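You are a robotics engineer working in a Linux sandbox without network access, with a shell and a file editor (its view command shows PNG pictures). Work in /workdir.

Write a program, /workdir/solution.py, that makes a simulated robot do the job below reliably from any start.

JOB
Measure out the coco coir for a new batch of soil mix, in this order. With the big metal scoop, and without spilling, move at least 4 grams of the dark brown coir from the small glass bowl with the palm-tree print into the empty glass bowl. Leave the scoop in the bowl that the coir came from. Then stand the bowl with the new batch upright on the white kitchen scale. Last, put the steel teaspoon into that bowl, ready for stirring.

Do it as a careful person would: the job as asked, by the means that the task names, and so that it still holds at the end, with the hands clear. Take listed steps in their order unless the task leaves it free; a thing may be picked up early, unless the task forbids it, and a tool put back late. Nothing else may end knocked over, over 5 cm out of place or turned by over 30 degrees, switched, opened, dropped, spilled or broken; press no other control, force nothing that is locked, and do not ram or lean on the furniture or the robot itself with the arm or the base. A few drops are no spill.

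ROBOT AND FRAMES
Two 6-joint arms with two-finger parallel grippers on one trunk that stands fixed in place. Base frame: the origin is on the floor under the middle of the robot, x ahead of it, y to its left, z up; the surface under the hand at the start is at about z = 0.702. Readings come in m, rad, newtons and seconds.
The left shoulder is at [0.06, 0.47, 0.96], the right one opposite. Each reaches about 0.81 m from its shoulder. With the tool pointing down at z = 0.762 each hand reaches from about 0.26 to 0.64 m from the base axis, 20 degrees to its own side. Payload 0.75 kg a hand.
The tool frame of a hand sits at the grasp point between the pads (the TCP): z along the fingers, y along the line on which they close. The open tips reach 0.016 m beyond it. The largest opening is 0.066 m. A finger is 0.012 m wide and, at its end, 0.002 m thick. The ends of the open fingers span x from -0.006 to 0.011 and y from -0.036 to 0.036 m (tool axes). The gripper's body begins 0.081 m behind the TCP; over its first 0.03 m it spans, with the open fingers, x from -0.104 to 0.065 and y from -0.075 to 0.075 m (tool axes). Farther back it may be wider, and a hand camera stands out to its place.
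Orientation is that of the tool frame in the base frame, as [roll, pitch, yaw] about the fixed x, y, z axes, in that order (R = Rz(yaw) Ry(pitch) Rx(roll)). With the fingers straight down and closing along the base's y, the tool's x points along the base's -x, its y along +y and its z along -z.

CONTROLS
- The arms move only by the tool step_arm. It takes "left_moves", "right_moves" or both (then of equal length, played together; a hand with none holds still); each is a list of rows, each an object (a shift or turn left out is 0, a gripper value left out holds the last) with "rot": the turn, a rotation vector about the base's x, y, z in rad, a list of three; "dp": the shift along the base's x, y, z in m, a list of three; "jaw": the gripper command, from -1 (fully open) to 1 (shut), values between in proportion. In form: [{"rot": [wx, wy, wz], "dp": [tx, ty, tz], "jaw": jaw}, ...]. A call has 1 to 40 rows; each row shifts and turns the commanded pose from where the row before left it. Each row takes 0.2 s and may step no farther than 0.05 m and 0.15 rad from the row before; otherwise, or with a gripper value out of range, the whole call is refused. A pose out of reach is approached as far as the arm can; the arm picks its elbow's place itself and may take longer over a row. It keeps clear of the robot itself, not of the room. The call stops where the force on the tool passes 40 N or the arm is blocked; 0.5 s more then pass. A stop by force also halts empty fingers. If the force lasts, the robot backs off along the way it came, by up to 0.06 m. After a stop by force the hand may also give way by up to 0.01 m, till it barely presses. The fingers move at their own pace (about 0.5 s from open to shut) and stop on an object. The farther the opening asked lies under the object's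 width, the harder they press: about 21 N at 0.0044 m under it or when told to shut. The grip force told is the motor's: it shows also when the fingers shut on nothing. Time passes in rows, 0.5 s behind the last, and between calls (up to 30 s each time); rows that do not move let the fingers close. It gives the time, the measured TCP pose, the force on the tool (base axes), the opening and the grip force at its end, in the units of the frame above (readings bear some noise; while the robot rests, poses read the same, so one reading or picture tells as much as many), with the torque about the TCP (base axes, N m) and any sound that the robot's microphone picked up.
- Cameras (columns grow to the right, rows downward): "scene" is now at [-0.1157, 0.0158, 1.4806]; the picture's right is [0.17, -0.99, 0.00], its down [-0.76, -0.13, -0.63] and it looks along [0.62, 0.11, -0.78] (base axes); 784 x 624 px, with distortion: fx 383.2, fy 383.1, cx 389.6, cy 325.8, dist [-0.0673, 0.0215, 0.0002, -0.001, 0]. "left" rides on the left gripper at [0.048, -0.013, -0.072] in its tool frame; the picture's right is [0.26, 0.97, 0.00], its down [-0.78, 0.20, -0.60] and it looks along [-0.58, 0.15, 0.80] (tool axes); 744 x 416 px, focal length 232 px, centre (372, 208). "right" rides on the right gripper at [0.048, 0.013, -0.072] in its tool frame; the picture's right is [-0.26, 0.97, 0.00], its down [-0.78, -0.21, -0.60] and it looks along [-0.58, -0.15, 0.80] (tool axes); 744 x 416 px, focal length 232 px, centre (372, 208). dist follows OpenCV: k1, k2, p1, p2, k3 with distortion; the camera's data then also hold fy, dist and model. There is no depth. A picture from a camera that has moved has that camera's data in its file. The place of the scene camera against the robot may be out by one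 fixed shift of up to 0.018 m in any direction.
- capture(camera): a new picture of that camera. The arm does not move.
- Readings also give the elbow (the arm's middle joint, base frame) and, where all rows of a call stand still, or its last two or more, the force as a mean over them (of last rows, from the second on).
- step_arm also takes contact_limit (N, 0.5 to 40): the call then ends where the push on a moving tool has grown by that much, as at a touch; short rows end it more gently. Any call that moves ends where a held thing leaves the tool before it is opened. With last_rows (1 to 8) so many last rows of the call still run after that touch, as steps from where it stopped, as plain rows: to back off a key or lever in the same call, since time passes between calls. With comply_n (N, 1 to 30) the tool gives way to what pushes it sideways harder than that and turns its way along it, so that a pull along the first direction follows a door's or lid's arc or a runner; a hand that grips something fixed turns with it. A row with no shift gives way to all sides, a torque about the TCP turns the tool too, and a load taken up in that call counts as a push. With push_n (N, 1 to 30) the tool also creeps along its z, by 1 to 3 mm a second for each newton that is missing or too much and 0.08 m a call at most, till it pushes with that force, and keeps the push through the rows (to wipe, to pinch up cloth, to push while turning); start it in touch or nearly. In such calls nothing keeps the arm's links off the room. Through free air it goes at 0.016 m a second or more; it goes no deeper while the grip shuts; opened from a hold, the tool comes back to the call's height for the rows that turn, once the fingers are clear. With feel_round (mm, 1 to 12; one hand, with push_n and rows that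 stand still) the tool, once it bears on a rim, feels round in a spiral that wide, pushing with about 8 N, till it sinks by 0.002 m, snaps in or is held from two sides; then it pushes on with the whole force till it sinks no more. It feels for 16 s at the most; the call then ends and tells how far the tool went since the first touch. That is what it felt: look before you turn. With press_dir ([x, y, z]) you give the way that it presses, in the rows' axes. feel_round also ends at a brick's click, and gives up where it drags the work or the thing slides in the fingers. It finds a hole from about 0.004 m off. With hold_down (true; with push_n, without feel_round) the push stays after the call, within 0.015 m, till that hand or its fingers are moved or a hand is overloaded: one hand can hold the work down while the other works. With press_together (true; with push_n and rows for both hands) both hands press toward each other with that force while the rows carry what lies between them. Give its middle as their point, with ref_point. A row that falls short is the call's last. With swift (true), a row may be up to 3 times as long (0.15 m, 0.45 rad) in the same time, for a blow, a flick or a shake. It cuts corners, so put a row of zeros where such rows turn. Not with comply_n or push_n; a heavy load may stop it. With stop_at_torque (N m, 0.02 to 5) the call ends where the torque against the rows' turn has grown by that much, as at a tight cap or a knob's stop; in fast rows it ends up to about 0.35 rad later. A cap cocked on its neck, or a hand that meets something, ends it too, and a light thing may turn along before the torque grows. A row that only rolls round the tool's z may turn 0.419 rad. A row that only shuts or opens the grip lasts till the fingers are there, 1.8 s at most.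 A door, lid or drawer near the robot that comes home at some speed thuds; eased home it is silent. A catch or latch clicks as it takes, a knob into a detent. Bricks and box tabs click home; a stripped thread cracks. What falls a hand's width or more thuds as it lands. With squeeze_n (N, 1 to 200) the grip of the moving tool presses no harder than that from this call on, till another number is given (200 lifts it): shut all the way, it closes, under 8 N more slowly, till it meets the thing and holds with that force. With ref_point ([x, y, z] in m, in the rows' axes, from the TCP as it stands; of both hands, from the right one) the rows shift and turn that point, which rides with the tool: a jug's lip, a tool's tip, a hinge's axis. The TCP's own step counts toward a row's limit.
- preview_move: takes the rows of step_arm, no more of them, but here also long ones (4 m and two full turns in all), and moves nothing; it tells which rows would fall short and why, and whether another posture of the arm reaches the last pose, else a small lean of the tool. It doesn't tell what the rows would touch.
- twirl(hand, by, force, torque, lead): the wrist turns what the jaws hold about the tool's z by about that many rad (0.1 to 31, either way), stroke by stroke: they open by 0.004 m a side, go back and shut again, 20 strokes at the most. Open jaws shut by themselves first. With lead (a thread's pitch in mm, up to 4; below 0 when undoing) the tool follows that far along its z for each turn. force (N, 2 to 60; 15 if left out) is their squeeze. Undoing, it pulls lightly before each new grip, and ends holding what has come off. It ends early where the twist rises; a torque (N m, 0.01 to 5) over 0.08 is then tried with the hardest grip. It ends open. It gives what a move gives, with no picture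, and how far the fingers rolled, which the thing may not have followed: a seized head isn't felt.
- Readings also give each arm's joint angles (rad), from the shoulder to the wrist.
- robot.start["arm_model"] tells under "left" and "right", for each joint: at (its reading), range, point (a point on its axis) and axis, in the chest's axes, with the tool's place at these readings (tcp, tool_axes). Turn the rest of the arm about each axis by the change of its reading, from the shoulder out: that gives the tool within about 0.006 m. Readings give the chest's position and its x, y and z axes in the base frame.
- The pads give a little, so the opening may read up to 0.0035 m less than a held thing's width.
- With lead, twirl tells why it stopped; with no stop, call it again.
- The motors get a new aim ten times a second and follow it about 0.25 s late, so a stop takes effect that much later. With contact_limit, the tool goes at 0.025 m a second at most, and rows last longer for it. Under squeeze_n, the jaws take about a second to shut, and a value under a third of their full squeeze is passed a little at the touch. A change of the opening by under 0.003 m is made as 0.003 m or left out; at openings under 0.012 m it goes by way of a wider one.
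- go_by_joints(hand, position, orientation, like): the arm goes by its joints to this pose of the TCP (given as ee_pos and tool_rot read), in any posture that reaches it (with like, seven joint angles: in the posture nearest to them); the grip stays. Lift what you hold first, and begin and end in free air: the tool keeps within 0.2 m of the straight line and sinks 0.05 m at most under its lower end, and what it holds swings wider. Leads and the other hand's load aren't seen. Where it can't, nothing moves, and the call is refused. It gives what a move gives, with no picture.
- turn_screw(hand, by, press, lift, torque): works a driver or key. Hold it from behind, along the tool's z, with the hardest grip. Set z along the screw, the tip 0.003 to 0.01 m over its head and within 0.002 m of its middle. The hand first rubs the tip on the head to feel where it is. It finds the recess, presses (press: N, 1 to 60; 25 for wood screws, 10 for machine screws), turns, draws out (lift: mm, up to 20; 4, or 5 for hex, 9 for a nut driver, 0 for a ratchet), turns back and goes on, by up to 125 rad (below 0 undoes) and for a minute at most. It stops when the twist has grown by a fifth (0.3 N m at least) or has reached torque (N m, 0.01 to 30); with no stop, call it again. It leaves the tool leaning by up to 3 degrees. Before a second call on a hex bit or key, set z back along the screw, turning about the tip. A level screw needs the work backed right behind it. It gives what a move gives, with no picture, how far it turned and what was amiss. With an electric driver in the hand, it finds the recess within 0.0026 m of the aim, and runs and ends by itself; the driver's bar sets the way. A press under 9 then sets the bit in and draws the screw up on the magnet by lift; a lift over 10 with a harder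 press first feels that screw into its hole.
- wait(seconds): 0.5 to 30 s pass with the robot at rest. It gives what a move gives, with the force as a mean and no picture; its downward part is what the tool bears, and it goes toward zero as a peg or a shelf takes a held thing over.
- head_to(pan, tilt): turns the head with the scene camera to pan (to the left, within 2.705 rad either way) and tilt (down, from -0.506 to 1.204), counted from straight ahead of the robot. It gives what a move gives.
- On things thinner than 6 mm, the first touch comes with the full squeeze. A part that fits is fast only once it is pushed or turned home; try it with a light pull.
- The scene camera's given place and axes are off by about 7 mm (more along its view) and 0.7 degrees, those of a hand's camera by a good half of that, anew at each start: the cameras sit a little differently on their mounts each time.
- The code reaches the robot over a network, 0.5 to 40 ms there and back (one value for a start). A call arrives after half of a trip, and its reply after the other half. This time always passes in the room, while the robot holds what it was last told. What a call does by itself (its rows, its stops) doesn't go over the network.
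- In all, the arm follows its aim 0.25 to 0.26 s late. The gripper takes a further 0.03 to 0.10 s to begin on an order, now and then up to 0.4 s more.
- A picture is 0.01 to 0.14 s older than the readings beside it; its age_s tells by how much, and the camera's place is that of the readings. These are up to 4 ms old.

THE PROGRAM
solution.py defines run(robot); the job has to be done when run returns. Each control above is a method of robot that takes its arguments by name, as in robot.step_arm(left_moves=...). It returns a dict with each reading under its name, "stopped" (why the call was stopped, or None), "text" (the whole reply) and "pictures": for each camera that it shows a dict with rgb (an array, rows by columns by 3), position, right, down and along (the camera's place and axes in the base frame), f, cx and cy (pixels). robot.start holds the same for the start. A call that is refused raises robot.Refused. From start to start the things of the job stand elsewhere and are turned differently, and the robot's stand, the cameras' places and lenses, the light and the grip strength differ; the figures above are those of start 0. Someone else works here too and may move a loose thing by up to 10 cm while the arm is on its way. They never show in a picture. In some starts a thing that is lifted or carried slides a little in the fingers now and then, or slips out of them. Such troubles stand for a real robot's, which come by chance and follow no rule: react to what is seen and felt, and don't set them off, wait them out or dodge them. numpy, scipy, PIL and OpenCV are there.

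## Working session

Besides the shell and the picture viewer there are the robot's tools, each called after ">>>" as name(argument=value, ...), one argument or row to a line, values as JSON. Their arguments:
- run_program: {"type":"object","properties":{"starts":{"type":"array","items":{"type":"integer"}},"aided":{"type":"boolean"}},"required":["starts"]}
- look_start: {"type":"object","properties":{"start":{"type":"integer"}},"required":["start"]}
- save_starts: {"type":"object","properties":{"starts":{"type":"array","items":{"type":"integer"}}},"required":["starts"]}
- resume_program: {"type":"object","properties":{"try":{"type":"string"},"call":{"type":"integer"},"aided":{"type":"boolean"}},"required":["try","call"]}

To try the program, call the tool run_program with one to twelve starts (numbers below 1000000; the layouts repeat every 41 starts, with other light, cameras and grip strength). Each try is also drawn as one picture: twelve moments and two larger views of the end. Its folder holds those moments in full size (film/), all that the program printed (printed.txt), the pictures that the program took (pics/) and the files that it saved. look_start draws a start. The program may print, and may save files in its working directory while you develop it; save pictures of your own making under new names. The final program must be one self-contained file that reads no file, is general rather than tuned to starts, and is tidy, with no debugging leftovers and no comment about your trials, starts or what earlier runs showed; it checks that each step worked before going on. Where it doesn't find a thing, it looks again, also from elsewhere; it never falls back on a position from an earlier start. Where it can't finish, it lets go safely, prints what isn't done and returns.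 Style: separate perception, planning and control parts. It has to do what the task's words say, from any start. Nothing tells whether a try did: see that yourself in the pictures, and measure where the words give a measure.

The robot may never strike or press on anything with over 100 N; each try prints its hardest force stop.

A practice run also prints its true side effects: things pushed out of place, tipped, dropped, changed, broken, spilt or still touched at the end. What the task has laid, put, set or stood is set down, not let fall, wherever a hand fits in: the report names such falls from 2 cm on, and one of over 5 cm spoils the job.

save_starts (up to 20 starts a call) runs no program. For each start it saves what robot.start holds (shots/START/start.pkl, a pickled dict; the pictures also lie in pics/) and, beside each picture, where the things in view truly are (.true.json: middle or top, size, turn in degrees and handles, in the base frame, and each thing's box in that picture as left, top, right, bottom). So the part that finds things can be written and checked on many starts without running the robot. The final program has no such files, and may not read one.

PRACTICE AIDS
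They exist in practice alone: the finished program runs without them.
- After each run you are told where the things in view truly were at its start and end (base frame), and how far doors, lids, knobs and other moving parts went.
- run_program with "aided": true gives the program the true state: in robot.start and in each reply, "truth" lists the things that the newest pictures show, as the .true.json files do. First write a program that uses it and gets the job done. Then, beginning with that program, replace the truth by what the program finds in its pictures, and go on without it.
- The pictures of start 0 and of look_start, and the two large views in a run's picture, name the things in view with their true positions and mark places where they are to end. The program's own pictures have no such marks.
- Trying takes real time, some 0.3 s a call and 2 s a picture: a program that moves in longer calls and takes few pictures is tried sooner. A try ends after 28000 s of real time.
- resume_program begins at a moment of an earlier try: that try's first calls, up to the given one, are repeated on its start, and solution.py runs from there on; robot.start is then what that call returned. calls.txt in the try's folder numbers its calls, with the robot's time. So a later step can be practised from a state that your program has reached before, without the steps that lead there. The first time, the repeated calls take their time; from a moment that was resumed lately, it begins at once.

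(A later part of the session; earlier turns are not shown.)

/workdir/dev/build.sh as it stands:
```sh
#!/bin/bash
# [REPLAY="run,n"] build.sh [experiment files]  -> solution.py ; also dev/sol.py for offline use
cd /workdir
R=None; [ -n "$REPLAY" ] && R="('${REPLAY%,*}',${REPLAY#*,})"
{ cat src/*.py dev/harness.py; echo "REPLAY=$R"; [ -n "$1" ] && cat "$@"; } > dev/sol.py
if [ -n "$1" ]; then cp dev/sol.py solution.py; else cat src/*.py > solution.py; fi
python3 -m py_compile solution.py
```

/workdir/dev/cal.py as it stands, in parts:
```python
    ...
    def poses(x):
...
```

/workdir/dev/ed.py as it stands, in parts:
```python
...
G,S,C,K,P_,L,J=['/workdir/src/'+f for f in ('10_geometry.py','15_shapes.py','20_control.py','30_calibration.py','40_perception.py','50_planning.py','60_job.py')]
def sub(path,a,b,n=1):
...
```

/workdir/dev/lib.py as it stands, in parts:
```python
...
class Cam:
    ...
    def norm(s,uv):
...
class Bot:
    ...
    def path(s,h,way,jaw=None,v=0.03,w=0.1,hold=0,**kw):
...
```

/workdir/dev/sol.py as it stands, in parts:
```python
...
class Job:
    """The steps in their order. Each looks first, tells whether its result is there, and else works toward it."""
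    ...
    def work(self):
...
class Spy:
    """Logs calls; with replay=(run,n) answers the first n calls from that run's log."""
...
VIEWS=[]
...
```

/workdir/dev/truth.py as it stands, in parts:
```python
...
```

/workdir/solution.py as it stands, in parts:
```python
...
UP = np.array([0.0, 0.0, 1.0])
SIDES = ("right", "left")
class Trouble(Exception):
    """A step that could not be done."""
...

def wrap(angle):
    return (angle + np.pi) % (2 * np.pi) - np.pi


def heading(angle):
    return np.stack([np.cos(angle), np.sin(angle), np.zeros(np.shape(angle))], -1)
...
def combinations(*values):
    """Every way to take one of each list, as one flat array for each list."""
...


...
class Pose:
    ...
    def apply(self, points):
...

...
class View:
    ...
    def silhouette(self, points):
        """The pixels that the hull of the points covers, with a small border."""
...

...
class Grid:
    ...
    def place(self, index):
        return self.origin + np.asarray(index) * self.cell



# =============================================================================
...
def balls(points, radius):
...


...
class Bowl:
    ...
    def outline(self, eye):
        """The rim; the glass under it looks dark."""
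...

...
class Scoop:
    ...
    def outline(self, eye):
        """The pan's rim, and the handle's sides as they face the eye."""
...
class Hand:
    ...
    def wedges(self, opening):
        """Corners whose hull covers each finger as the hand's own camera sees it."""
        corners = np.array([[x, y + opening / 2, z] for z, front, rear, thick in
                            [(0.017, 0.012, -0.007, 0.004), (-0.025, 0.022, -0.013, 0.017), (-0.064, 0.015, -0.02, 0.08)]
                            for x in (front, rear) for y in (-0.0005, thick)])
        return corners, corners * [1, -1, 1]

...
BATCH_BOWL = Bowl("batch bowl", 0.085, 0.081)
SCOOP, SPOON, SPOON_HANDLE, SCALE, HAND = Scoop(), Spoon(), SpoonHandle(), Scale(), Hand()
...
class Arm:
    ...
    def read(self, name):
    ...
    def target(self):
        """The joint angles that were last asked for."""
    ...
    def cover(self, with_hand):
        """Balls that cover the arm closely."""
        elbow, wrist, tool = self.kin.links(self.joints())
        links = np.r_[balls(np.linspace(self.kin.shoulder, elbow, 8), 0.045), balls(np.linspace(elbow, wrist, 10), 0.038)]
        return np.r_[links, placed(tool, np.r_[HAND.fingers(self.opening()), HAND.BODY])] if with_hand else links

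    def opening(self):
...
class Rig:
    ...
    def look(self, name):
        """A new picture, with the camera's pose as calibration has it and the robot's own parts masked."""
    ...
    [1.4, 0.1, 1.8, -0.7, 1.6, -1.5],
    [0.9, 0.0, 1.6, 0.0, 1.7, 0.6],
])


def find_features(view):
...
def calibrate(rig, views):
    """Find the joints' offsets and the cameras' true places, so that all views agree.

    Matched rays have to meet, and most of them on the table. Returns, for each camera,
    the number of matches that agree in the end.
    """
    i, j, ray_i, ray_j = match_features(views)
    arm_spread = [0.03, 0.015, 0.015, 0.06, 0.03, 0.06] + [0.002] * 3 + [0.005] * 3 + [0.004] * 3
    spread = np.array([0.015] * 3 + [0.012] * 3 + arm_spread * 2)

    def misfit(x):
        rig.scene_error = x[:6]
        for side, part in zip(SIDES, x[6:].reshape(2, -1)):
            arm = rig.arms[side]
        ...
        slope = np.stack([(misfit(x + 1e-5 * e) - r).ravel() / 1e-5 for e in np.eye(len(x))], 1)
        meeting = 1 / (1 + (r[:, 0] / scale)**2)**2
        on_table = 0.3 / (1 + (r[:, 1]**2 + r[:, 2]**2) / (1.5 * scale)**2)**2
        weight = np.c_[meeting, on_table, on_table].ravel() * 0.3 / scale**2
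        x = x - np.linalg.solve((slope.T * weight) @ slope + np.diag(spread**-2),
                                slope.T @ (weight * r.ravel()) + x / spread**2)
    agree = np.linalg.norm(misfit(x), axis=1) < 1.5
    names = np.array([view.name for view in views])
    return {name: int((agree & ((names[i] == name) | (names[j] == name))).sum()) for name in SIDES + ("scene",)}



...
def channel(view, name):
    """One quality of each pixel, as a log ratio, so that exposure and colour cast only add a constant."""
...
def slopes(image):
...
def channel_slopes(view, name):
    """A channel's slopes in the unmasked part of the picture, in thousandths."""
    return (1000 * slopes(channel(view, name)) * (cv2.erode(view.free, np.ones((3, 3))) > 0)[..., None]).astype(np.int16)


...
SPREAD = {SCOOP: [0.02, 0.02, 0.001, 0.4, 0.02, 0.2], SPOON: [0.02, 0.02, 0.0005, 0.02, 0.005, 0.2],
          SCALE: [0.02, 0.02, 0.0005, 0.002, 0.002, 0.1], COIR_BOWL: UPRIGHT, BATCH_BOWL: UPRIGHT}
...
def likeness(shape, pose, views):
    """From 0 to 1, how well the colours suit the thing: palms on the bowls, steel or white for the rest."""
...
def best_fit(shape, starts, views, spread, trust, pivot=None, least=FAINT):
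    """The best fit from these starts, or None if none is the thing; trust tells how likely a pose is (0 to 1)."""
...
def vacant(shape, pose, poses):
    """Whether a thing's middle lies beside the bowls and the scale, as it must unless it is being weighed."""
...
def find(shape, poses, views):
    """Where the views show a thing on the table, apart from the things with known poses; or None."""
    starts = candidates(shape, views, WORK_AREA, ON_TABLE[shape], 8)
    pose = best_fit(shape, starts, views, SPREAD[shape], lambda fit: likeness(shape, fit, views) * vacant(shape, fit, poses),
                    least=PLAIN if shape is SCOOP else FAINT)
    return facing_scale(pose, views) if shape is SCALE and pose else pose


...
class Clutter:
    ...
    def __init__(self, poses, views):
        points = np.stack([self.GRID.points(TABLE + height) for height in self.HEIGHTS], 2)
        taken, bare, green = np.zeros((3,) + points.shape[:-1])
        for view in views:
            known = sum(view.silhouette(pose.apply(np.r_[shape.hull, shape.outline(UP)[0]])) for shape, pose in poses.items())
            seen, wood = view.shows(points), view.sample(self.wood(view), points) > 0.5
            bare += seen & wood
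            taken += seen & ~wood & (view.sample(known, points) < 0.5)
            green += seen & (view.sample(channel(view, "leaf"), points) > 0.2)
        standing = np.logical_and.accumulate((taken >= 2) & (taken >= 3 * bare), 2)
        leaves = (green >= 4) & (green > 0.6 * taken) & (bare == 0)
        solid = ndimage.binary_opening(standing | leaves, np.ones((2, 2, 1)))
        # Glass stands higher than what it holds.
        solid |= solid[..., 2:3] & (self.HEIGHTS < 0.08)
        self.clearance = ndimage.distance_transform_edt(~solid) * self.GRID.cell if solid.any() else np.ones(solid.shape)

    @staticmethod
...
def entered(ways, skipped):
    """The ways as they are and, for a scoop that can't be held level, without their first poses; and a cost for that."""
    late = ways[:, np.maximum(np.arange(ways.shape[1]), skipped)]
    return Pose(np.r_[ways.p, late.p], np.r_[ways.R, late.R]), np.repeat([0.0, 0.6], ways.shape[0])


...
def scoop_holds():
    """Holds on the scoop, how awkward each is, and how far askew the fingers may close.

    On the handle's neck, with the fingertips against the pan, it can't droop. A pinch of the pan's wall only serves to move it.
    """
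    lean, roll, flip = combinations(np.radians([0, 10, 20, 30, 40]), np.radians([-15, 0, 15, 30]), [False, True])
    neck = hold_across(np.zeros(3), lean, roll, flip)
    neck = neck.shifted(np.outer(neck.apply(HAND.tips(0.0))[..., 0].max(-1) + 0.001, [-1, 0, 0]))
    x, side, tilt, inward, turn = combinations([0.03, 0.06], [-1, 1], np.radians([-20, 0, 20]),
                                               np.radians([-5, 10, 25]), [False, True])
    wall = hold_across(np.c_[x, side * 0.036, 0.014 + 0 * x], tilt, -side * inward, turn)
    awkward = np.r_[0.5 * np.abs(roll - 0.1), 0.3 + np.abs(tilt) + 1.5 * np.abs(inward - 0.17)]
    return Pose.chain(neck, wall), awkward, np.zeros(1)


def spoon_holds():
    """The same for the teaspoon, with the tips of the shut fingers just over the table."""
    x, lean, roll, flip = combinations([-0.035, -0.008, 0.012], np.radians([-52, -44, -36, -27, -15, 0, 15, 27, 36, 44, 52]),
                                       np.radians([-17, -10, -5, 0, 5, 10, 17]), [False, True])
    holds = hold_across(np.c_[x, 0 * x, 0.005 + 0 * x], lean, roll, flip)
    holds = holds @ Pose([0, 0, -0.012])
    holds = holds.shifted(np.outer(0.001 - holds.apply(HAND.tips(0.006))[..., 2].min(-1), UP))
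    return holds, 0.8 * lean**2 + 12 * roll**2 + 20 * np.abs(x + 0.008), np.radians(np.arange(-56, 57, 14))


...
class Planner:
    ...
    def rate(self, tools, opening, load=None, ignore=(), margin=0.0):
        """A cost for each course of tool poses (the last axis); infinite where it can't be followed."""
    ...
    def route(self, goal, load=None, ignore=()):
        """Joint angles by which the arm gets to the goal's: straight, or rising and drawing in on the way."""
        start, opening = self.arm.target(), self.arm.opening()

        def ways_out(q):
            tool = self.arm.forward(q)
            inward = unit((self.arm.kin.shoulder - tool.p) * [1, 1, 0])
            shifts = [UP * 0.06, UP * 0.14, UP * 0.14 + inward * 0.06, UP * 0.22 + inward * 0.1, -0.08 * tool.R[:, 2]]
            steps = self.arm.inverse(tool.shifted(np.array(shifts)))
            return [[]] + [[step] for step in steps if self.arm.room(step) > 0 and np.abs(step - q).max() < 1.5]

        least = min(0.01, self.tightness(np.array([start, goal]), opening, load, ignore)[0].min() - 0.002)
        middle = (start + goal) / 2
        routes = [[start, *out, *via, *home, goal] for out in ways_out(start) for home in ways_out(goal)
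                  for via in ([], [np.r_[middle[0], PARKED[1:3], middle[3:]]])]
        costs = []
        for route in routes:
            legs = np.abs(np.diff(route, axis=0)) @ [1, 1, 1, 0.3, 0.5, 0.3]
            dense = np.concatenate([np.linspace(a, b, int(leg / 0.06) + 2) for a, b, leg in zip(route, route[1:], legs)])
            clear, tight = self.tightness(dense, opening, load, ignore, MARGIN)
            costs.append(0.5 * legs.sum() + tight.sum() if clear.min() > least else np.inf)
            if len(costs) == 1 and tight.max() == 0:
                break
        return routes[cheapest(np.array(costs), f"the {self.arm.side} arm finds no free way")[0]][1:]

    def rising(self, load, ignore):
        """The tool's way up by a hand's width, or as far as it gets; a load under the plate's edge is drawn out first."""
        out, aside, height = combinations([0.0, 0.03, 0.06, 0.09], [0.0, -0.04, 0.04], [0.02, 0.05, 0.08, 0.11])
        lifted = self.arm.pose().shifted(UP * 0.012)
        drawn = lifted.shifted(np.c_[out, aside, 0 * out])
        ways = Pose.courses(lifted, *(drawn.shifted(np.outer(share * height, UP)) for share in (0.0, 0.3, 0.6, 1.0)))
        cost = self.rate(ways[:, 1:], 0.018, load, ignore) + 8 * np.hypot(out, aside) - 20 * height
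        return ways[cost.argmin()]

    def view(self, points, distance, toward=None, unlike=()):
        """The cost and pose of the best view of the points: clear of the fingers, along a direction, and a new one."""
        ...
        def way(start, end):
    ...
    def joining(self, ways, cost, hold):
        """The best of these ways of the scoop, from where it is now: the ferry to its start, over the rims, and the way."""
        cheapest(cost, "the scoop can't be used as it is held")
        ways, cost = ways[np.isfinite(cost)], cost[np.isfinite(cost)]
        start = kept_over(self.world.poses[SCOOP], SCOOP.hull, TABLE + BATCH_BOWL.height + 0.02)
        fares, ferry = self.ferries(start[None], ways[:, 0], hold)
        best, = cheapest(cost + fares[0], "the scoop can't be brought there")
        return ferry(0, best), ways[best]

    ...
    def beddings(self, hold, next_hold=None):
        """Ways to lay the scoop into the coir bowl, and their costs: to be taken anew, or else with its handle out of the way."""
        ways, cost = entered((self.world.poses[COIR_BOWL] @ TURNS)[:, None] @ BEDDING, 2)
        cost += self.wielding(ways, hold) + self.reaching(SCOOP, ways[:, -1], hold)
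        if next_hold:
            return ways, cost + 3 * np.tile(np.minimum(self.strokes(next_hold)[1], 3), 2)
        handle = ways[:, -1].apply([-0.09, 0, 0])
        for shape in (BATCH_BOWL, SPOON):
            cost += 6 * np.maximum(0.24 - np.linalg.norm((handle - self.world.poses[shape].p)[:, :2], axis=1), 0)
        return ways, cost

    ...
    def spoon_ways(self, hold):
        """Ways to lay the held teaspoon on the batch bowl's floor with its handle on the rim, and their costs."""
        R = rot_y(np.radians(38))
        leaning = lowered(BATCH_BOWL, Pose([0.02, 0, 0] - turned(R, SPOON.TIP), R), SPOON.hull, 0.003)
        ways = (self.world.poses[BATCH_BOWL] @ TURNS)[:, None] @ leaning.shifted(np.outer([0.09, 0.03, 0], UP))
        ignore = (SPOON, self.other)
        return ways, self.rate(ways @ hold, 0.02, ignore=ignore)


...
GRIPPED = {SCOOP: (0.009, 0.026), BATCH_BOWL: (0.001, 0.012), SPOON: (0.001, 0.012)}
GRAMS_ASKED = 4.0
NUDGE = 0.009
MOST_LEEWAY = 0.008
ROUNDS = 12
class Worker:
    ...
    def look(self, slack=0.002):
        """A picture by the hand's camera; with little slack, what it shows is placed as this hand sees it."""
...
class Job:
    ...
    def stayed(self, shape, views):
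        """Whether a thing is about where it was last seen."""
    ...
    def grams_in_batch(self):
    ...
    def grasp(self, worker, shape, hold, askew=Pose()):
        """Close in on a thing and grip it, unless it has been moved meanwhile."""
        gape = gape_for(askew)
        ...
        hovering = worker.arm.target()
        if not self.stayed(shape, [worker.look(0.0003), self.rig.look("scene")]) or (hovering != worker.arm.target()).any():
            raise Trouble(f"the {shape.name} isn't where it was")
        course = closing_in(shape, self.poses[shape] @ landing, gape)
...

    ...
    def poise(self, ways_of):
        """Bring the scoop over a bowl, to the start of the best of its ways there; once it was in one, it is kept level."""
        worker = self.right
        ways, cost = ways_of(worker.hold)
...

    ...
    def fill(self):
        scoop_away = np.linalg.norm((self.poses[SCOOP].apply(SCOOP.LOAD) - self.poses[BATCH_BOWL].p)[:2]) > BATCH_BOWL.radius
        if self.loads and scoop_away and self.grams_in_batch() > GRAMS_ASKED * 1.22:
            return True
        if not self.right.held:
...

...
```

```bash
cd /workdir; cat dev/harness.py; cat dev/t8.py | head -40; cat dev/w13.py; cat dev/ed.py; cat dev/dryall.sh; grep -n "wrap(" dev/harness.py dev/dry.py dev/trace.py dev/truth.py
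```

```text
# ---------------- dev harness ----------------
import pickle as _pk, time as _time, os as _os, sys as _sys, traceback as _tb
np.set_printoptions(suppress=True,precision=3,linewidth=200)
_F=open('out.txt','w') if __name__!='sol' else _sys.stdout
def P(*a): print(*a,file=_F,flush=True)
class EndOfLog(BaseException): pass
def _pack(r):
    r=dict(r)
    if r.get('pictures'): r['pictures']={k:dict(p,rgb=cv2.imencode('.png',p['rgb'],[16,1])[1]) for k,p in r['pictures'].items()}
    return r
def _unpack(r):
    r=dict(r)
    if r.get('pictures'): r['pictures']={k:dict(p,rgb=cv2.imdecode(p['rgb'],1)) for k,p in r['pictures'].items()}
    return r
def _flat(x):
    if isinstance(x,dict): return [v for k in sorted(x) for v in _flat(x[k])]
    if isinstance(x,(list,tuple,np.ndarray)): return [v for e in x for v in _flat(e)]
    return [float(x)] if isinstance(x,(int,float)) else [hash(x)%7]
class Spy:
    """Logs calls; with replay=(run,n) answers the first n calls from that run's log."""
    def __init__(s,robot,replay=None):
        s._r=robot; s.calls=[]; s.truth={}; s.n=0; s.queue=[]; s.warned=False
        s.Refused=robot.Refused if robot else type('Refused',(Exception,),{})
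        if replay:
            D=_pk.load(open(f'/workdir/runs/{replay[0]}/log.pkl','rb')); s.start=_unpack(D['start']); s.queue=D['calls'][:replay[1]]
        else: s.start=robot.start
        s._take(s.start)
    def _take(s,r):
        for t in r.get('truth') or []: s.truth[t['name']]=t
    def __getattr__(s,name):
        def g(**kw):
            if s.queue:
                n0,kw0,p=s.queue.pop(0)
                if n0!=name: raise EndOfLog(f'diverged at {s.n+1}: {n0} vs {name}')
                a,b=_flat(kw0),_flat(kw)
                if not s.warned and (len(a)!=len(b) or np.abs(np.array(a)-b).max()>2e-4): P('replay: other arguments at call',s.n+1); s.warned=True
                r=_unpack(p)
            elif s._r is None: raise EndOfLog('end of log')
            else:
                r=getattr(s._r,name)(**kw); p=_pack(r)
            s._take(r); s.n+=1; s.calls.append((name,kw,p))
            if r.get('stopped'): P('STOPPED',s.n,r['stopped'])
            return r
        return g
VIEWS=[]
_look=Rig.look
def _spy_look(self,name,*a,**k):
    v=_look(self,name,*a,**k); v.n=self.robot.n; v.free0=np.packbits(v.free>0.5); v.truth=dict(self.robot.truth); v.tools={s:(a.pose(),a.opening()) for s,a in self.arms.items()}; VIEWS.append(v)
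    if len(VIEWS)>26: VIEWS[-27].rgb=VIEWS[-27].free=None
    return v
Rig.look=_spy_look
def dump(robot,fits=()):
    def pack(v):
        d={k:x for k,x in v.__dict__.items() if k not in('cache','pose','mount','tools','rgb')}
        d['pose']=(v.pose.p,v.pose.R); d['mount']=(v.mount.p,v.mount.R); d['tools']={s:(t.p,t.R,o) for s,(t,o) in v.tools.items()}
        d['free']=v.free0; d.pop('free0'); return d
    _pk.dump(dict(views=[pack(v) for v in VIEWS],calls=robot.calls,fits=fits,start=_pack(robot.start)),open('log.pkl','wb'))
def load(run):
    D=_pk.load(open(f'/workdir/runs/{run}/log.pkl','rb')); out=[]
    for d in D['views']:
        v=View.__new__(View); v.__dict__.update(d); v.pose=Pose(*d['pose']); v.mount=Pose(*d['mount']); v.cache={}
        v.rgb=cv2.imdecode(d['rgb'] if 'rgb' in d else D['calls'][d['n']-1][2]['pictures'][d['name']]['rgb'],1)
        v.free=np.unpackbits(d['free'])[:v.rgb[...,0].size].reshape(v.rgb.shape[:2]).astype(np.float32)
        v.tools={s:(Pose(t[0],t[1]),t[2]) for s,t in d['tools'].items()}; out.append(v)
    return out,D
# replay a run offline up to call n, keep the job
import sys; sys.path.insert(0,'/workdir/dev')
from sol import *
import sol
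def replay(run,n):
    r=Spy(None,(run,n)); job=Job(r)
    try: job.work()
    except EndOfLog as e: print(e)
    return job
if __name__=='__main__':
    job=replay(sys.argv[1],int(sys.argv[2]))
    import pickle
    state=dict(poses={s.name:(T.p,T.R) for s,T in job.poses.items()},clutter=job.world.clutter.__dict__,reading={k:v for k,v in job.rig.reading.items() if k!='pictures'},
      arms={s:dict(offsets=a.offsets,base_error=a.base_error,goal=a.goal,mount_error=a.mount_error) for s,a in job.rig.arms.items()},holds={w.arm.side:(w.held.name,w.hold.p,w.hold.R) for w in job.workers if w.held})
    pickle.dump(state,open(f'/tmp/state_{sys.argv[1]}_{sys.argv[2]}.pkl','wb'))
# re-run logged find/locate fits: run k...
import sys; sys.path.insert(0,'/workdir/dev')
from w9 import *; import sol
SH={s.name:s for s in (SCOOP,SPOON,SCALE,COIR_BOWL,BATCH_BOWL)}
_r=sol.refine; last=[]
def refine2(*a,**k):
    r=_r(*a,**k); last.append(r); return r
sol.refine=refine2
for k in map(int,sys.argv[2:]):
    name,sh,args,V,res=getfit(sys.argv[1],k); last.clear()
    r=getattr(sol,name)(SH[sh],{SH[n]:Pose(*T) for n,T in args[0].items()},V)
    print(k,name,sh,None if r is None else (r.p,np.degrees(bearing(r.R[:,0])).round()),[(p.p[:2].round(3).tolist(),round(e.mean(),2),round(likeness(SH[sh],p,V),1)) for p,e in sorted(last,key=lambda x:-x[1].mean() if len(x[1]) else 0)[:6]])
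    if r is not None: overlay([v for v in V if v.shows(r.p[None]).all()][:8],SH[sh],[r],half=70,scale=2.5)
import re
G,S,C,K,P_,L,J=['/workdir/src/'+f for f in ('10_geometry.py','15_shapes.py','20_control.py','30_calibration.py','40_perception.py','50_planning.py','60_job.py')]
def sub(path,a,b,n=1):
    s=open(path).read(); assert s.count(a)>=1,(path,a); assert n==0 or s.count(a)==1,('many',a); open(path,'w').write(s.replace(a,b))
def between(path,a,b,new):
    s=open(path).read(); i=s.index(a); j=s.index(b,i) if b else len(s); open(path,'w').write(s[:i]+new+s[j:])
#!/bin/bash
# dryall.sh layouts...  (env MOVE, SEED)
cd /workdir/dev; export OMP_NUM_THREADS=1 OPENBLAS_NUM_THREADS=1
printf '%s\n' "$@" | xargs -P2 -I{} sh -c 'python3 dry.py {} 2>&1 | grep "LAYOUT\|^T:\|Stopped\|Error\|Trace\|line [0-9]\|RISE\|MOVE \|grasp" | sed "s/.*grasp /g:/; s/LAYOUT//" | cut -c1-90 | uniq -c | sed "s/^ *1 //; s/^ *//" | tr "\n" "|" | cut -c1-420; echo' | grep .
```

```bash
cd /workdir/dev; export OMP_NUM_THREADS=1 OPENBLAS_NUM_THREADS=1; cat > a1.py <<'E'
import sys; sys.path.insert(0,'/workdir/dev')
from sol import *
import sol,io
sol._F=io.StringIO()
class Done(BaseException): pass
_c=sol.calibrate
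def c(rig,views):
    r=_c(rig,views); print(RUN,r,flush=True); raise Done
sol.calibrate=c
for RUN in sys.argv[1:]:
    sol.VIEWS.clear()
    try: Job(Spy(None,(RUN,200))).work()
    except (Done,EndOfLog) as e:
        if isinstance(e,EndOfLog): print(RUN,e)
E
ls -d ../runs/03[234]_* | xargs -n1 basename | xargs -P2 -n12 python3 a1.py
```

```text
033_start59 {'right': 1855, 'left': 1588, 'scene': 248}
032_start26 {'right': 1388, 'left': 1388, 'scene': 312}
033_start67 {'right': 892, 'left': 1091, 'scene': 225}
032_start27 {'right': 1269, 'left': 1557, 'scene': 266}
033_start77 {'right': 1099, 'left': 604, 'scene': 240}
032_start31 {'right': 1671, 'left': 1763, 'scene': 285}
033_start78 {'right': 783, 'left': 1157, 'scene': 240}
032_start32 {'right': 1026, 'left': 1011, 'scene': 222}
034_start83 {'right': 1866, 'left': 2030, 'scene': 483}
032_start35 {'right': 875, 'left': 683, 'scene': 235}
034_start85 {'right': 1338, 'left': 1390, 'scene': 150}
032_start38 {'right': 1191, 'left': 923, 'scene': 252}
034_start86 {'right': 1175, 'left': 826, 'scene': 246}
032_start39 {'right': 1402, 'left': 1027, 'scene': 247}
034_start88 {'right': 706, 'left': 963, 'scene': 166}
032_start70 {'right': 678, 'left': 894, 'scene': 185}
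034_start89 {'right': 1141, 'left': 1121, 'scene': 299}
033_start101 {'right': 1596, 'left': 1633, 'scene': 212}
034_start90 {'right': 990, 'left': 853, 'scene': 135}
033_start42 {'right': 1657, 'left': 1162, 'scene': 331}
034_start91 {'right': 1587, 'left': 1555, 'scene': 400}
033_start43 {'right': 2023, 'left': 2173, 'scene': 342}
034_start92 {'right': 868, 'left': 1347, 'scene': 316}
033_start53 {'right': 957, 'left': 1139, 'scene': 186}
```

```bash
cd /workdir/dev; python3 - <<'E'
from ed import *
sub(G,'''def wrap(angle):
    return (angle + np.pi) % (2 * np.pi) - np.pi


''','')
sub(G,'''        return self.origin + np.asarray(index) * self.cell


''','''        return self.origin + np.asarray(index) * self.cell

''')
sub(S,'''        corners = np.array([[x, y + opening / 2, z] for z, front, rear, thick in
                            [(0.017, 0.012, -0.007, 0.004), (-0.025, 0.022, -0.013, 0.017), (-0.064, 0.015, -0.02, 0.08)]
                            for x in (front, rear) for y in (-0.0005, thick)])
''','''        cuts = [(0.017, 0.012, -0.007, 0.004), (-0.025, 0.022, -0.013, 0.017), (-0.064, 0.015, -0.02, 0.08)]
        corners = np.array([[x, y + opening / 2, z] for z, front, rear, thick in cuts
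                            for x in (front, rear) for y in (-0.0005, thick)])
''')
sub(C,'''        links = np.r_[balls(np.linspace(self.kin.shoulder, elbow, 8), 0.045), balls(np.linspace(elbow, wrist, 10), 0.038)]
''','''        links = np.r_[balls(np.linspace(self.kin.shoulder, elbow, 8), 0.045),
                      balls(np.linspace(elbow, wrist, 10), 0.038)]
''')
sub(K,'''    Matched rays have to meet, and most of them on the table. Returns, for each camera,
    the number of matches that agree in the end.
''','''    Matched rays have to meet, and most of them on the table.
''')
sub(K,'''    return {name: int((agree & ((names[i] == name) | (names[j] == name))).sum()) for name in SIDES + ("scene",)}

''','''    for name in SIDES + ("scene",):
        if (agree & ((names[i] == name) | (names[j] == name))).sum() < LEAST_MATCHES:
            raise Trouble(f"the {name} camera's pictures don't agree with the others")
''')
sub(K,'''    [0.9, 0.0, 1.6, 0.0, 1.7, 0.6],
])
''','''    [0.9, 0.0, 1.6, 0.0, 1.7, 0.6],
])
LEAST_MATCHES = 30
''')
sub(P_,'''    return (1000 * slopes(channel(view, name)) * (cv2.erode(view.free, np.ones((3, 3))) > 0)[..., None]).astype(np.int16)
''','''    unmasked = cv2.erode(view.free, np.ones((3, 3))) > 0
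    return (1000 * slopes(channel(view, name)) * unmasked[..., None]).astype(np.int16)
''')
sub(P_,'''    pose = best_fit(shape, starts, views, SPREAD[shape], lambda fit: likeness(shape, fit, views) * vacant(shape, fit, poses),
''','''    pose = best_fit(shape, starts, views, SPREAD[shape],
                    lambda fit: likeness(shape, fit, views) * vacant(shape, fit, poses),
''')
sub(P_,'''            known = sum(view.silhouette(pose.apply(np.r_[shape.hull, shape.outline(UP)[0]])) for shape, pose in poses.items())
''','''            known = sum(view.silhouette(pose.apply(np.r_[shape.hull, shape.outline(UP)[0]]))
                        for shape, pose in poses.items())
''')
sub(P_,'''        self.clearance = ndimage.distance_transform_edt(~solid) * self.GRID.cell if solid.any() else np.ones(solid.shape)
''','''        self.clearance = np.ones(solid.shape)
        if solid.any():
            self.clearance = ndimage.distance_transform_edt(~solid) * self.GRID.cell
''')
sub(L,'''    """The ways as they are and, for a scoop that can't be held level, without their first poses; and a cost for that."""
''','''    """The ways as they are and, at a cost, without their first poses: for a scoop that can't be held level."""
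''')
sub(L,'''    On the handle's neck, with the fingertips against the pan, it can't droop. A pinch of the pan's wall only serves to move it.
''','''    On the handle's neck, with the fingertips against the pan, it can't droop.
    A pinch of the pan's wall only serves to move it.
''')
sub(L,'''    x, lean, roll, flip = combinations([-0.035, -0.008, 0.012], np.radians([-52, -44, -36, -27, -15, 0, 15, 27, 36, 44, 52]),
                                       np.radians([-17, -10, -5, 0, 5, 10, 17]), [False, True])
''','''    leans = np.radians([-52, -44, -36, -27, -15, 0, 15, 27, 36, 44, 52])
    rolls = np.radians([-17, -10, -5, 0, 5, 10, 17])
    x, lean, roll, flip = combinations([-0.035, -0.008, 0.012], leans, rolls, [False, True])
''')
sub(L,'''            dense = np.concatenate([np.linspace(a, b, int(leg / 0.06) + 2) for a, b, leg in zip(route, route[1:], legs)])
''','''            dense = np.concatenate([np.linspace(a, b, int(leg / 0.06) + 2)
                                    for a, b, leg in zip(route, route[1:], legs)])
''')
sub(L,'''        """The tool's way up by a hand's width, or as far as it gets; a load under the plate's edge is drawn out first."""
''','''        """The tool's way up by a hand's width at most; a load under the plate's edge is drawn out first."""
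''')
sub(L,'''        """The best of these ways of the scoop, from where it is now: the ferry to its start, over the rims, and the way."""
''','''        """The best of these ways for the scoop as it is now: the ferry over the rims to its start, and the way."""
''')
sub(L,'''        """Ways to lay the scoop into the coir bowl, and their costs: to be taken anew, or else with its handle out of the way."""
''','''        """Ways to lay the scoop into the coir bowl, with costs: fit for the next hold, or else out of the way."""
''')
sub(L,'''        ignore = (SPOON, self.other)
        return ways, self.rate(ways @ hold, 0.02, ignore=ignore)
''','''        return ways, self.rate(ways @ hold, 0.02, ignore=(SPOON, self.other))
''')
sub(J,'''        if not self.stayed(shape, [worker.look(0.0003), self.rig.look("scene")]) or (hovering != worker.arm.target()).any():
''','''        stayed = self.stayed(shape, [worker.look(0.0003), self.rig.look("scene")])
        if not stayed or (hovering != worker.arm.target()).any():
''')
sub(J,'''        """Bring the scoop over a bowl, to the start of the best of its ways there; once it was in one, it is kept level."""
''','''        """Bring the scoop to the start of its best way at a bowl; once it has been in one, it is kept level."""
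''')
sub(J,'''        scoop_away = np.linalg.norm((self.poses[SCOOP].apply(SCOOP.LOAD) - self.poses[BATCH_BOWL].p)[:2]) > BATCH_BOWL.radius
        if self.loads and scoop_away and self.grams_in_batch() > GRAMS_ASKED * 1.22:
''','''        aside = np.linalg.norm((self.poses[SCOOP].apply(SCOOP.LOAD) - self.poses[BATCH_BOWL].p)[:2])
        if self.loads and aside > BATCH_BOWL.radius and self.grams_in_batch() > GRAMS_ASKED * SURPLUS:
''')
sub(J,'''GRAMS_ASKED = 4.0
''','''GRAMS_ASKED = 4.0
SURPLUS = 1.22
''')
E
cd ..; dev/build.sh; awk 'length>120{print FILENAME": "FNR": "length}' src/*.py; grep -n -B4 "^# ====.*$" solution.py | grep -v "^--" | cut -c1-60 | head -90
```

```text
src/15_shapes.py: 225: 121
src/20_control.py: 82: 122
src/40_perception.py: 27: 121
src/40_perception.py: 232: 125
src/40_perception.py: 313: 126
src/40_perception.py: 323: 121
src/50_planning.py: 101: 121
src/50_planning.py: 127: 128
src/50_planning.py: 141: 125
src/50_planning.py: 222: 121
src/50_planning.py: 230: 122
src/50_planning.py: 333: 124
src/50_planning.py: 364: 130
src/60_job.py: 222: 124
src/60_job.py: 264: 124
src/60_job.py: 317: 125
15-from scipy.spatial.transform import Rotation
16-
17-cv2.setNumThreads(1)
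18-
19:# =======================================================
20-# Geometry
21:# =======================================================
272-        return self.origin + np.asarray(index) * self.ce
273-
274-
275-
276:# ======================================================
277-# Shapes
278-#
279-# Each tells how far points lie from it, gives balls (x,
280-# as an eye sees it: points, their tangents, and the sid
281:# ======================================================
510-COIR_BOWL = Bowl("coir bowl", 0.072, 0.073)
511-BATCH_BOWL = Bowl("batch bowl", 0.085, 0.081)
512-SCOOP, SPOON, SPOON_HANDLE, SCALE, HAND = Scoop(), Spoon
513-
514:# ======================================================
515-# Control
516:# ======================================================
688-        else:
689-            view.pose = view.mount.nudged(self.scene_err
690-
691-
692:# ======================================================
693-# Perception: calibration
694:# ======================================================
789-    return {name: int((agree & ((names[i] == name) | (na
790-
791-
792-
793:# ======================================================
794-# Perception: finding things by their outlines
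795:# ======================================================
1125-        beyond = np.linalg.norm(cells - index, axis=-1)
1126-        return np.hypot(self.clearance[tuple(np.moveaxi
1127-
1128-
1129:# =====================================================
1130-# Planning
1131:# =====================================================
1558-    best, = cheapest(np.array([option[0] for option in 
1559-    return options[best][1:]
1560-
1561-
1562:# =====================================================
1563-# The job
1564:# =====================================================Traceback (most recent call last):
  File "<stdin>", line 7, in <module>
  File "/workdir/dev/ed.py", line 4, in sub
    s=open(path).read(); assert s.count(a)>=1,(path,a); assert n==0 or s.count(a)==1,('many',a); open(path,'w').write(s.replace(a,b))
                                ^^^^^^^^^^^^^
AssertionError: ('/workdir/src/10_geometry.py', '        return self.origin + np.asarray(index) * self.cell\n\n\n')
```

```bash
cd /workdir/dev; python3 - <<'E'
from ed import *
sub(S,'''        corners = np.array([[x, y + opening / 2, z] for z, front, rear, thick in
                            [(0.017, 0.012, -0.007, 0.004), (-0.025, 0.022, -0.013, 0.017), (-0.064, 0.015, -0.02, 0.08)]
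                            for x in (front, rear) for y in (-0.0005, thick)])
''','''        cuts = [(0.017, 0.012, -0.007, 0.004), (-0.025, 0.022, -0.013, 0.017), (-0.064, 0.015, -0.02, 0.08)]
        corners = np.array([[x, y + opening / 2, z] for z, front, rear, thick in cuts
                            for x in (front, rear) for y in (-0.0005, thick)])
''')
sub(C,'''        links = np.r_[balls(np.linspace(self.kin.shoulder, elbow, 8), 0.045), balls(np.linspace(elbow, wrist, 10), 0.038)]
''','''        links = np.r_[balls(np.linspace(self.kin.shoulder, elbow, 8), 0.045),
                      balls(np.linspace(elbow, wrist, 10), 0.038)]
''')
sub(K,'''    Matched rays have to meet, and most of them on the table. Returns, for each camera,
    the number of matches that agree in the end.
''','''    Matched rays have to meet, and most of them on the table.
''')
sub(K,'''    return {name: int((agree & ((names[i] == name) | (names[j] == name))).sum()) for name in SIDES + ("scene",)}
''','''    for name in SIDES + ("scene",):
        if (agree & ((names[i] == name) | (names[j] == name))).sum() < LEAST_MATCHES:
            raise Trouble(f"the {name} camera's pictures don't agree with the others")
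''')
sub(K,'''    [0.9, 0.0, 1.6, 0.0, 1.7, 0.6],
])
''','''    [0.9, 0.0, 1.6, 0.0, 1.7, 0.6],
])
LEAST_MATCHES = 30
''')
sub(P_,'''    return (1000 * slopes(channel(view, name)) * (cv2.erode(view.free, np.ones((3, 3))) > 0)[..., None]).astype(np.int16)
''','''    unmasked = cv2.erode(view.free, np.ones((3, 3))) > 0
    return (1000 * slopes(channel(view, name)) * unmasked[..., None]).astype(np.int16)
''')
sub(P_,'''    pose = best_fit(shape, starts, views, SPREAD[shape], lambda fit: likeness(shape, fit, views) * vacant(shape, fit, poses),
''','''    pose = best_fit(shape, starts, views, SPREAD[shape],
                    lambda fit: likeness(shape, fit, views) * vacant(shape, fit, poses),
''')
sub(P_,'''            known = sum(view.silhouette(pose.apply(np.r_[shape.hull, shape.outline(UP)[0]])) for shape, pose in poses.items())
''','''            known = sum(view.silhouette(pose.apply(np.r_[shape.hull, shape.outline(UP)[0]]))
                        for shape, pose in poses.items())
''')
sub(P_,'''        self.clearance = ndimage.distance_transform_edt(~solid) * self.GRID.cell if solid.any() else np.ones(solid.shape)
''','''        self.clearance = np.ones(solid.shape)
        if solid.any():
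            self.clearance = ndimage.distance_transform_edt(~solid) * self.GRID.cell
''')
sub(L,'''    """The ways as they are and, for a scoop that can't be held level, without their first poses; and a cost for that."""
''','''    """The ways as they are and, at a cost, without their first poses: for a scoop that can't be held level."""
''')
sub(L,'''    On the handle's neck, with the fingertips against the pan, it can't droop. A pinch of the pan's wall only serves to move it.
''','''    On the handle's neck, with the fingertips against the pan, it can't droop.
    A pinch of the pan's wall only serves to move it.
''')
sub(L,'''    x, lean, roll, flip = combinations([-0.035, -0.008, 0.012], np.radians([-52, -44, -36, -27, -15, 0, 15, 27, 36, 44, 52]),
                                       np.radians([-17, -10, -5, 0, 5, 10, 17]), [False, True])
''','''    leans = np.radians([-52, -44, -36, -27, -15, 0, 15, 27, 36, 44, 52])
    rolls = np.radians([-17, -10, -5, 0, 5, 10, 17])
    x, lean, roll, flip = combinations([-0.035, -0.008, 0.012], leans, rolls, [False, True])
''')
sub(L,'''            dense = np.concatenate([np.linspace(a, b, int(leg / 0.06) + 2) for a, b, leg in zip(route, route[1:], legs)])
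''','''            dense = np.concatenate([np.linspace(a, b, int(leg / 0.06) + 2)
                                    for a, b, leg in zip(route, route[1:], legs)])
''')
sub(L,'''        """The tool's way up by a hand's width, or as far as it gets; a load under the plate's edge is drawn out first."""
''','''        """The tool's way up by a hand's width at most; a load under the plate's edge is drawn out first."""
''')
sub(L,'''        """The best of these ways of the scoop, from where it is now: the ferry to its start, over the rims, and the way."""
''','''        """The best of these ways for the scoop as it is now: the ferry over the rims to its start, and the way."""
''')
sub(L,'''        """Ways to lay the scoop into the coir bowl, and their costs: to be taken anew, or else with its handle out of the way."""
''','''        """Ways to lay the scoop into the coir bowl, with costs: fit for the next hold, or else out of the way."""
''')
sub(L,'''        ignore = (SPOON, self.other)
        return ways, self.rate(ways @ hold, 0.02, ignore=ignore)
''','''        return ways, self.rate(ways @ hold, 0.02, ignore=(SPOON, self.other))
''')
sub(J,'''        if not self.stayed(shape, [worker.look(0.0003), self.rig.look("scene")]) or (hovering != worker.arm.target()).any():
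''','''        stayed = self.stayed(shape, [worker.look(0.0003), self.rig.look("scene")])
        if not stayed or (hovering != worker.arm.target()).any():
''')
sub(J,'''        """Bring the scoop over a bowl, to the start of the best of its ways there; once it was in one, it is kept level."""
''','''        """Bring the scoop to the start of its best way at a bowl; once it has been in one, it is kept level."""
''')
sub(J,'''        scoop_away = np.linalg.norm((self.poses[SCOOP].apply(SCOOP.LOAD) - self.poses[BATCH_BOWL].p)[:2]) > BATCH_BOWL.radius
        if self.loads and scoop_away and self.grams_in_batch() > GRAMS_ASKED * 1.22:
''','''        aside = np.linalg.norm((self.poses[SCOOP].apply(SCOOP.LOAD) - self.poses[BATCH_BOWL].p)[:2])
        if self.loads and aside > BATCH_BOWL.radius and self.grams_in_batch() > GRAMS_ASKED * SURPLUS:
''')
sub(J,'''GRAMS_ASKED = 4.0
''','''GRAMS_ASKED = 4.0
SURPLUS = 1.22
''')
for k,f in enumerate((G,S,C,K,P_,L,J)):
    s=open(f).read().strip('\n'); open(f,'w').write(('\n\n' if k else '')+s+'\n')
E
cd ..; dev/build.sh dev/truth.py dev/trace.py; awk 'length>120{print FILENAME": "FNR": "length}' src/*.py; dev/dryall.sh 0 13; dev/build.sh; wc -l solution.py; grep -n "open(\|pickle\|truth" solution.py
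```

```text
13|g:scoop|RISE [0.   0.   0.11]|g:batch bowl|g:teaspoon|RISE [0.   0.   0.11]|
0|2 g:scoop|RISE [0.   0.   0.11]|g:batch bowl|g:teaspoon|RISE [0.   0.04 0.11]|
1978 solution.py
```

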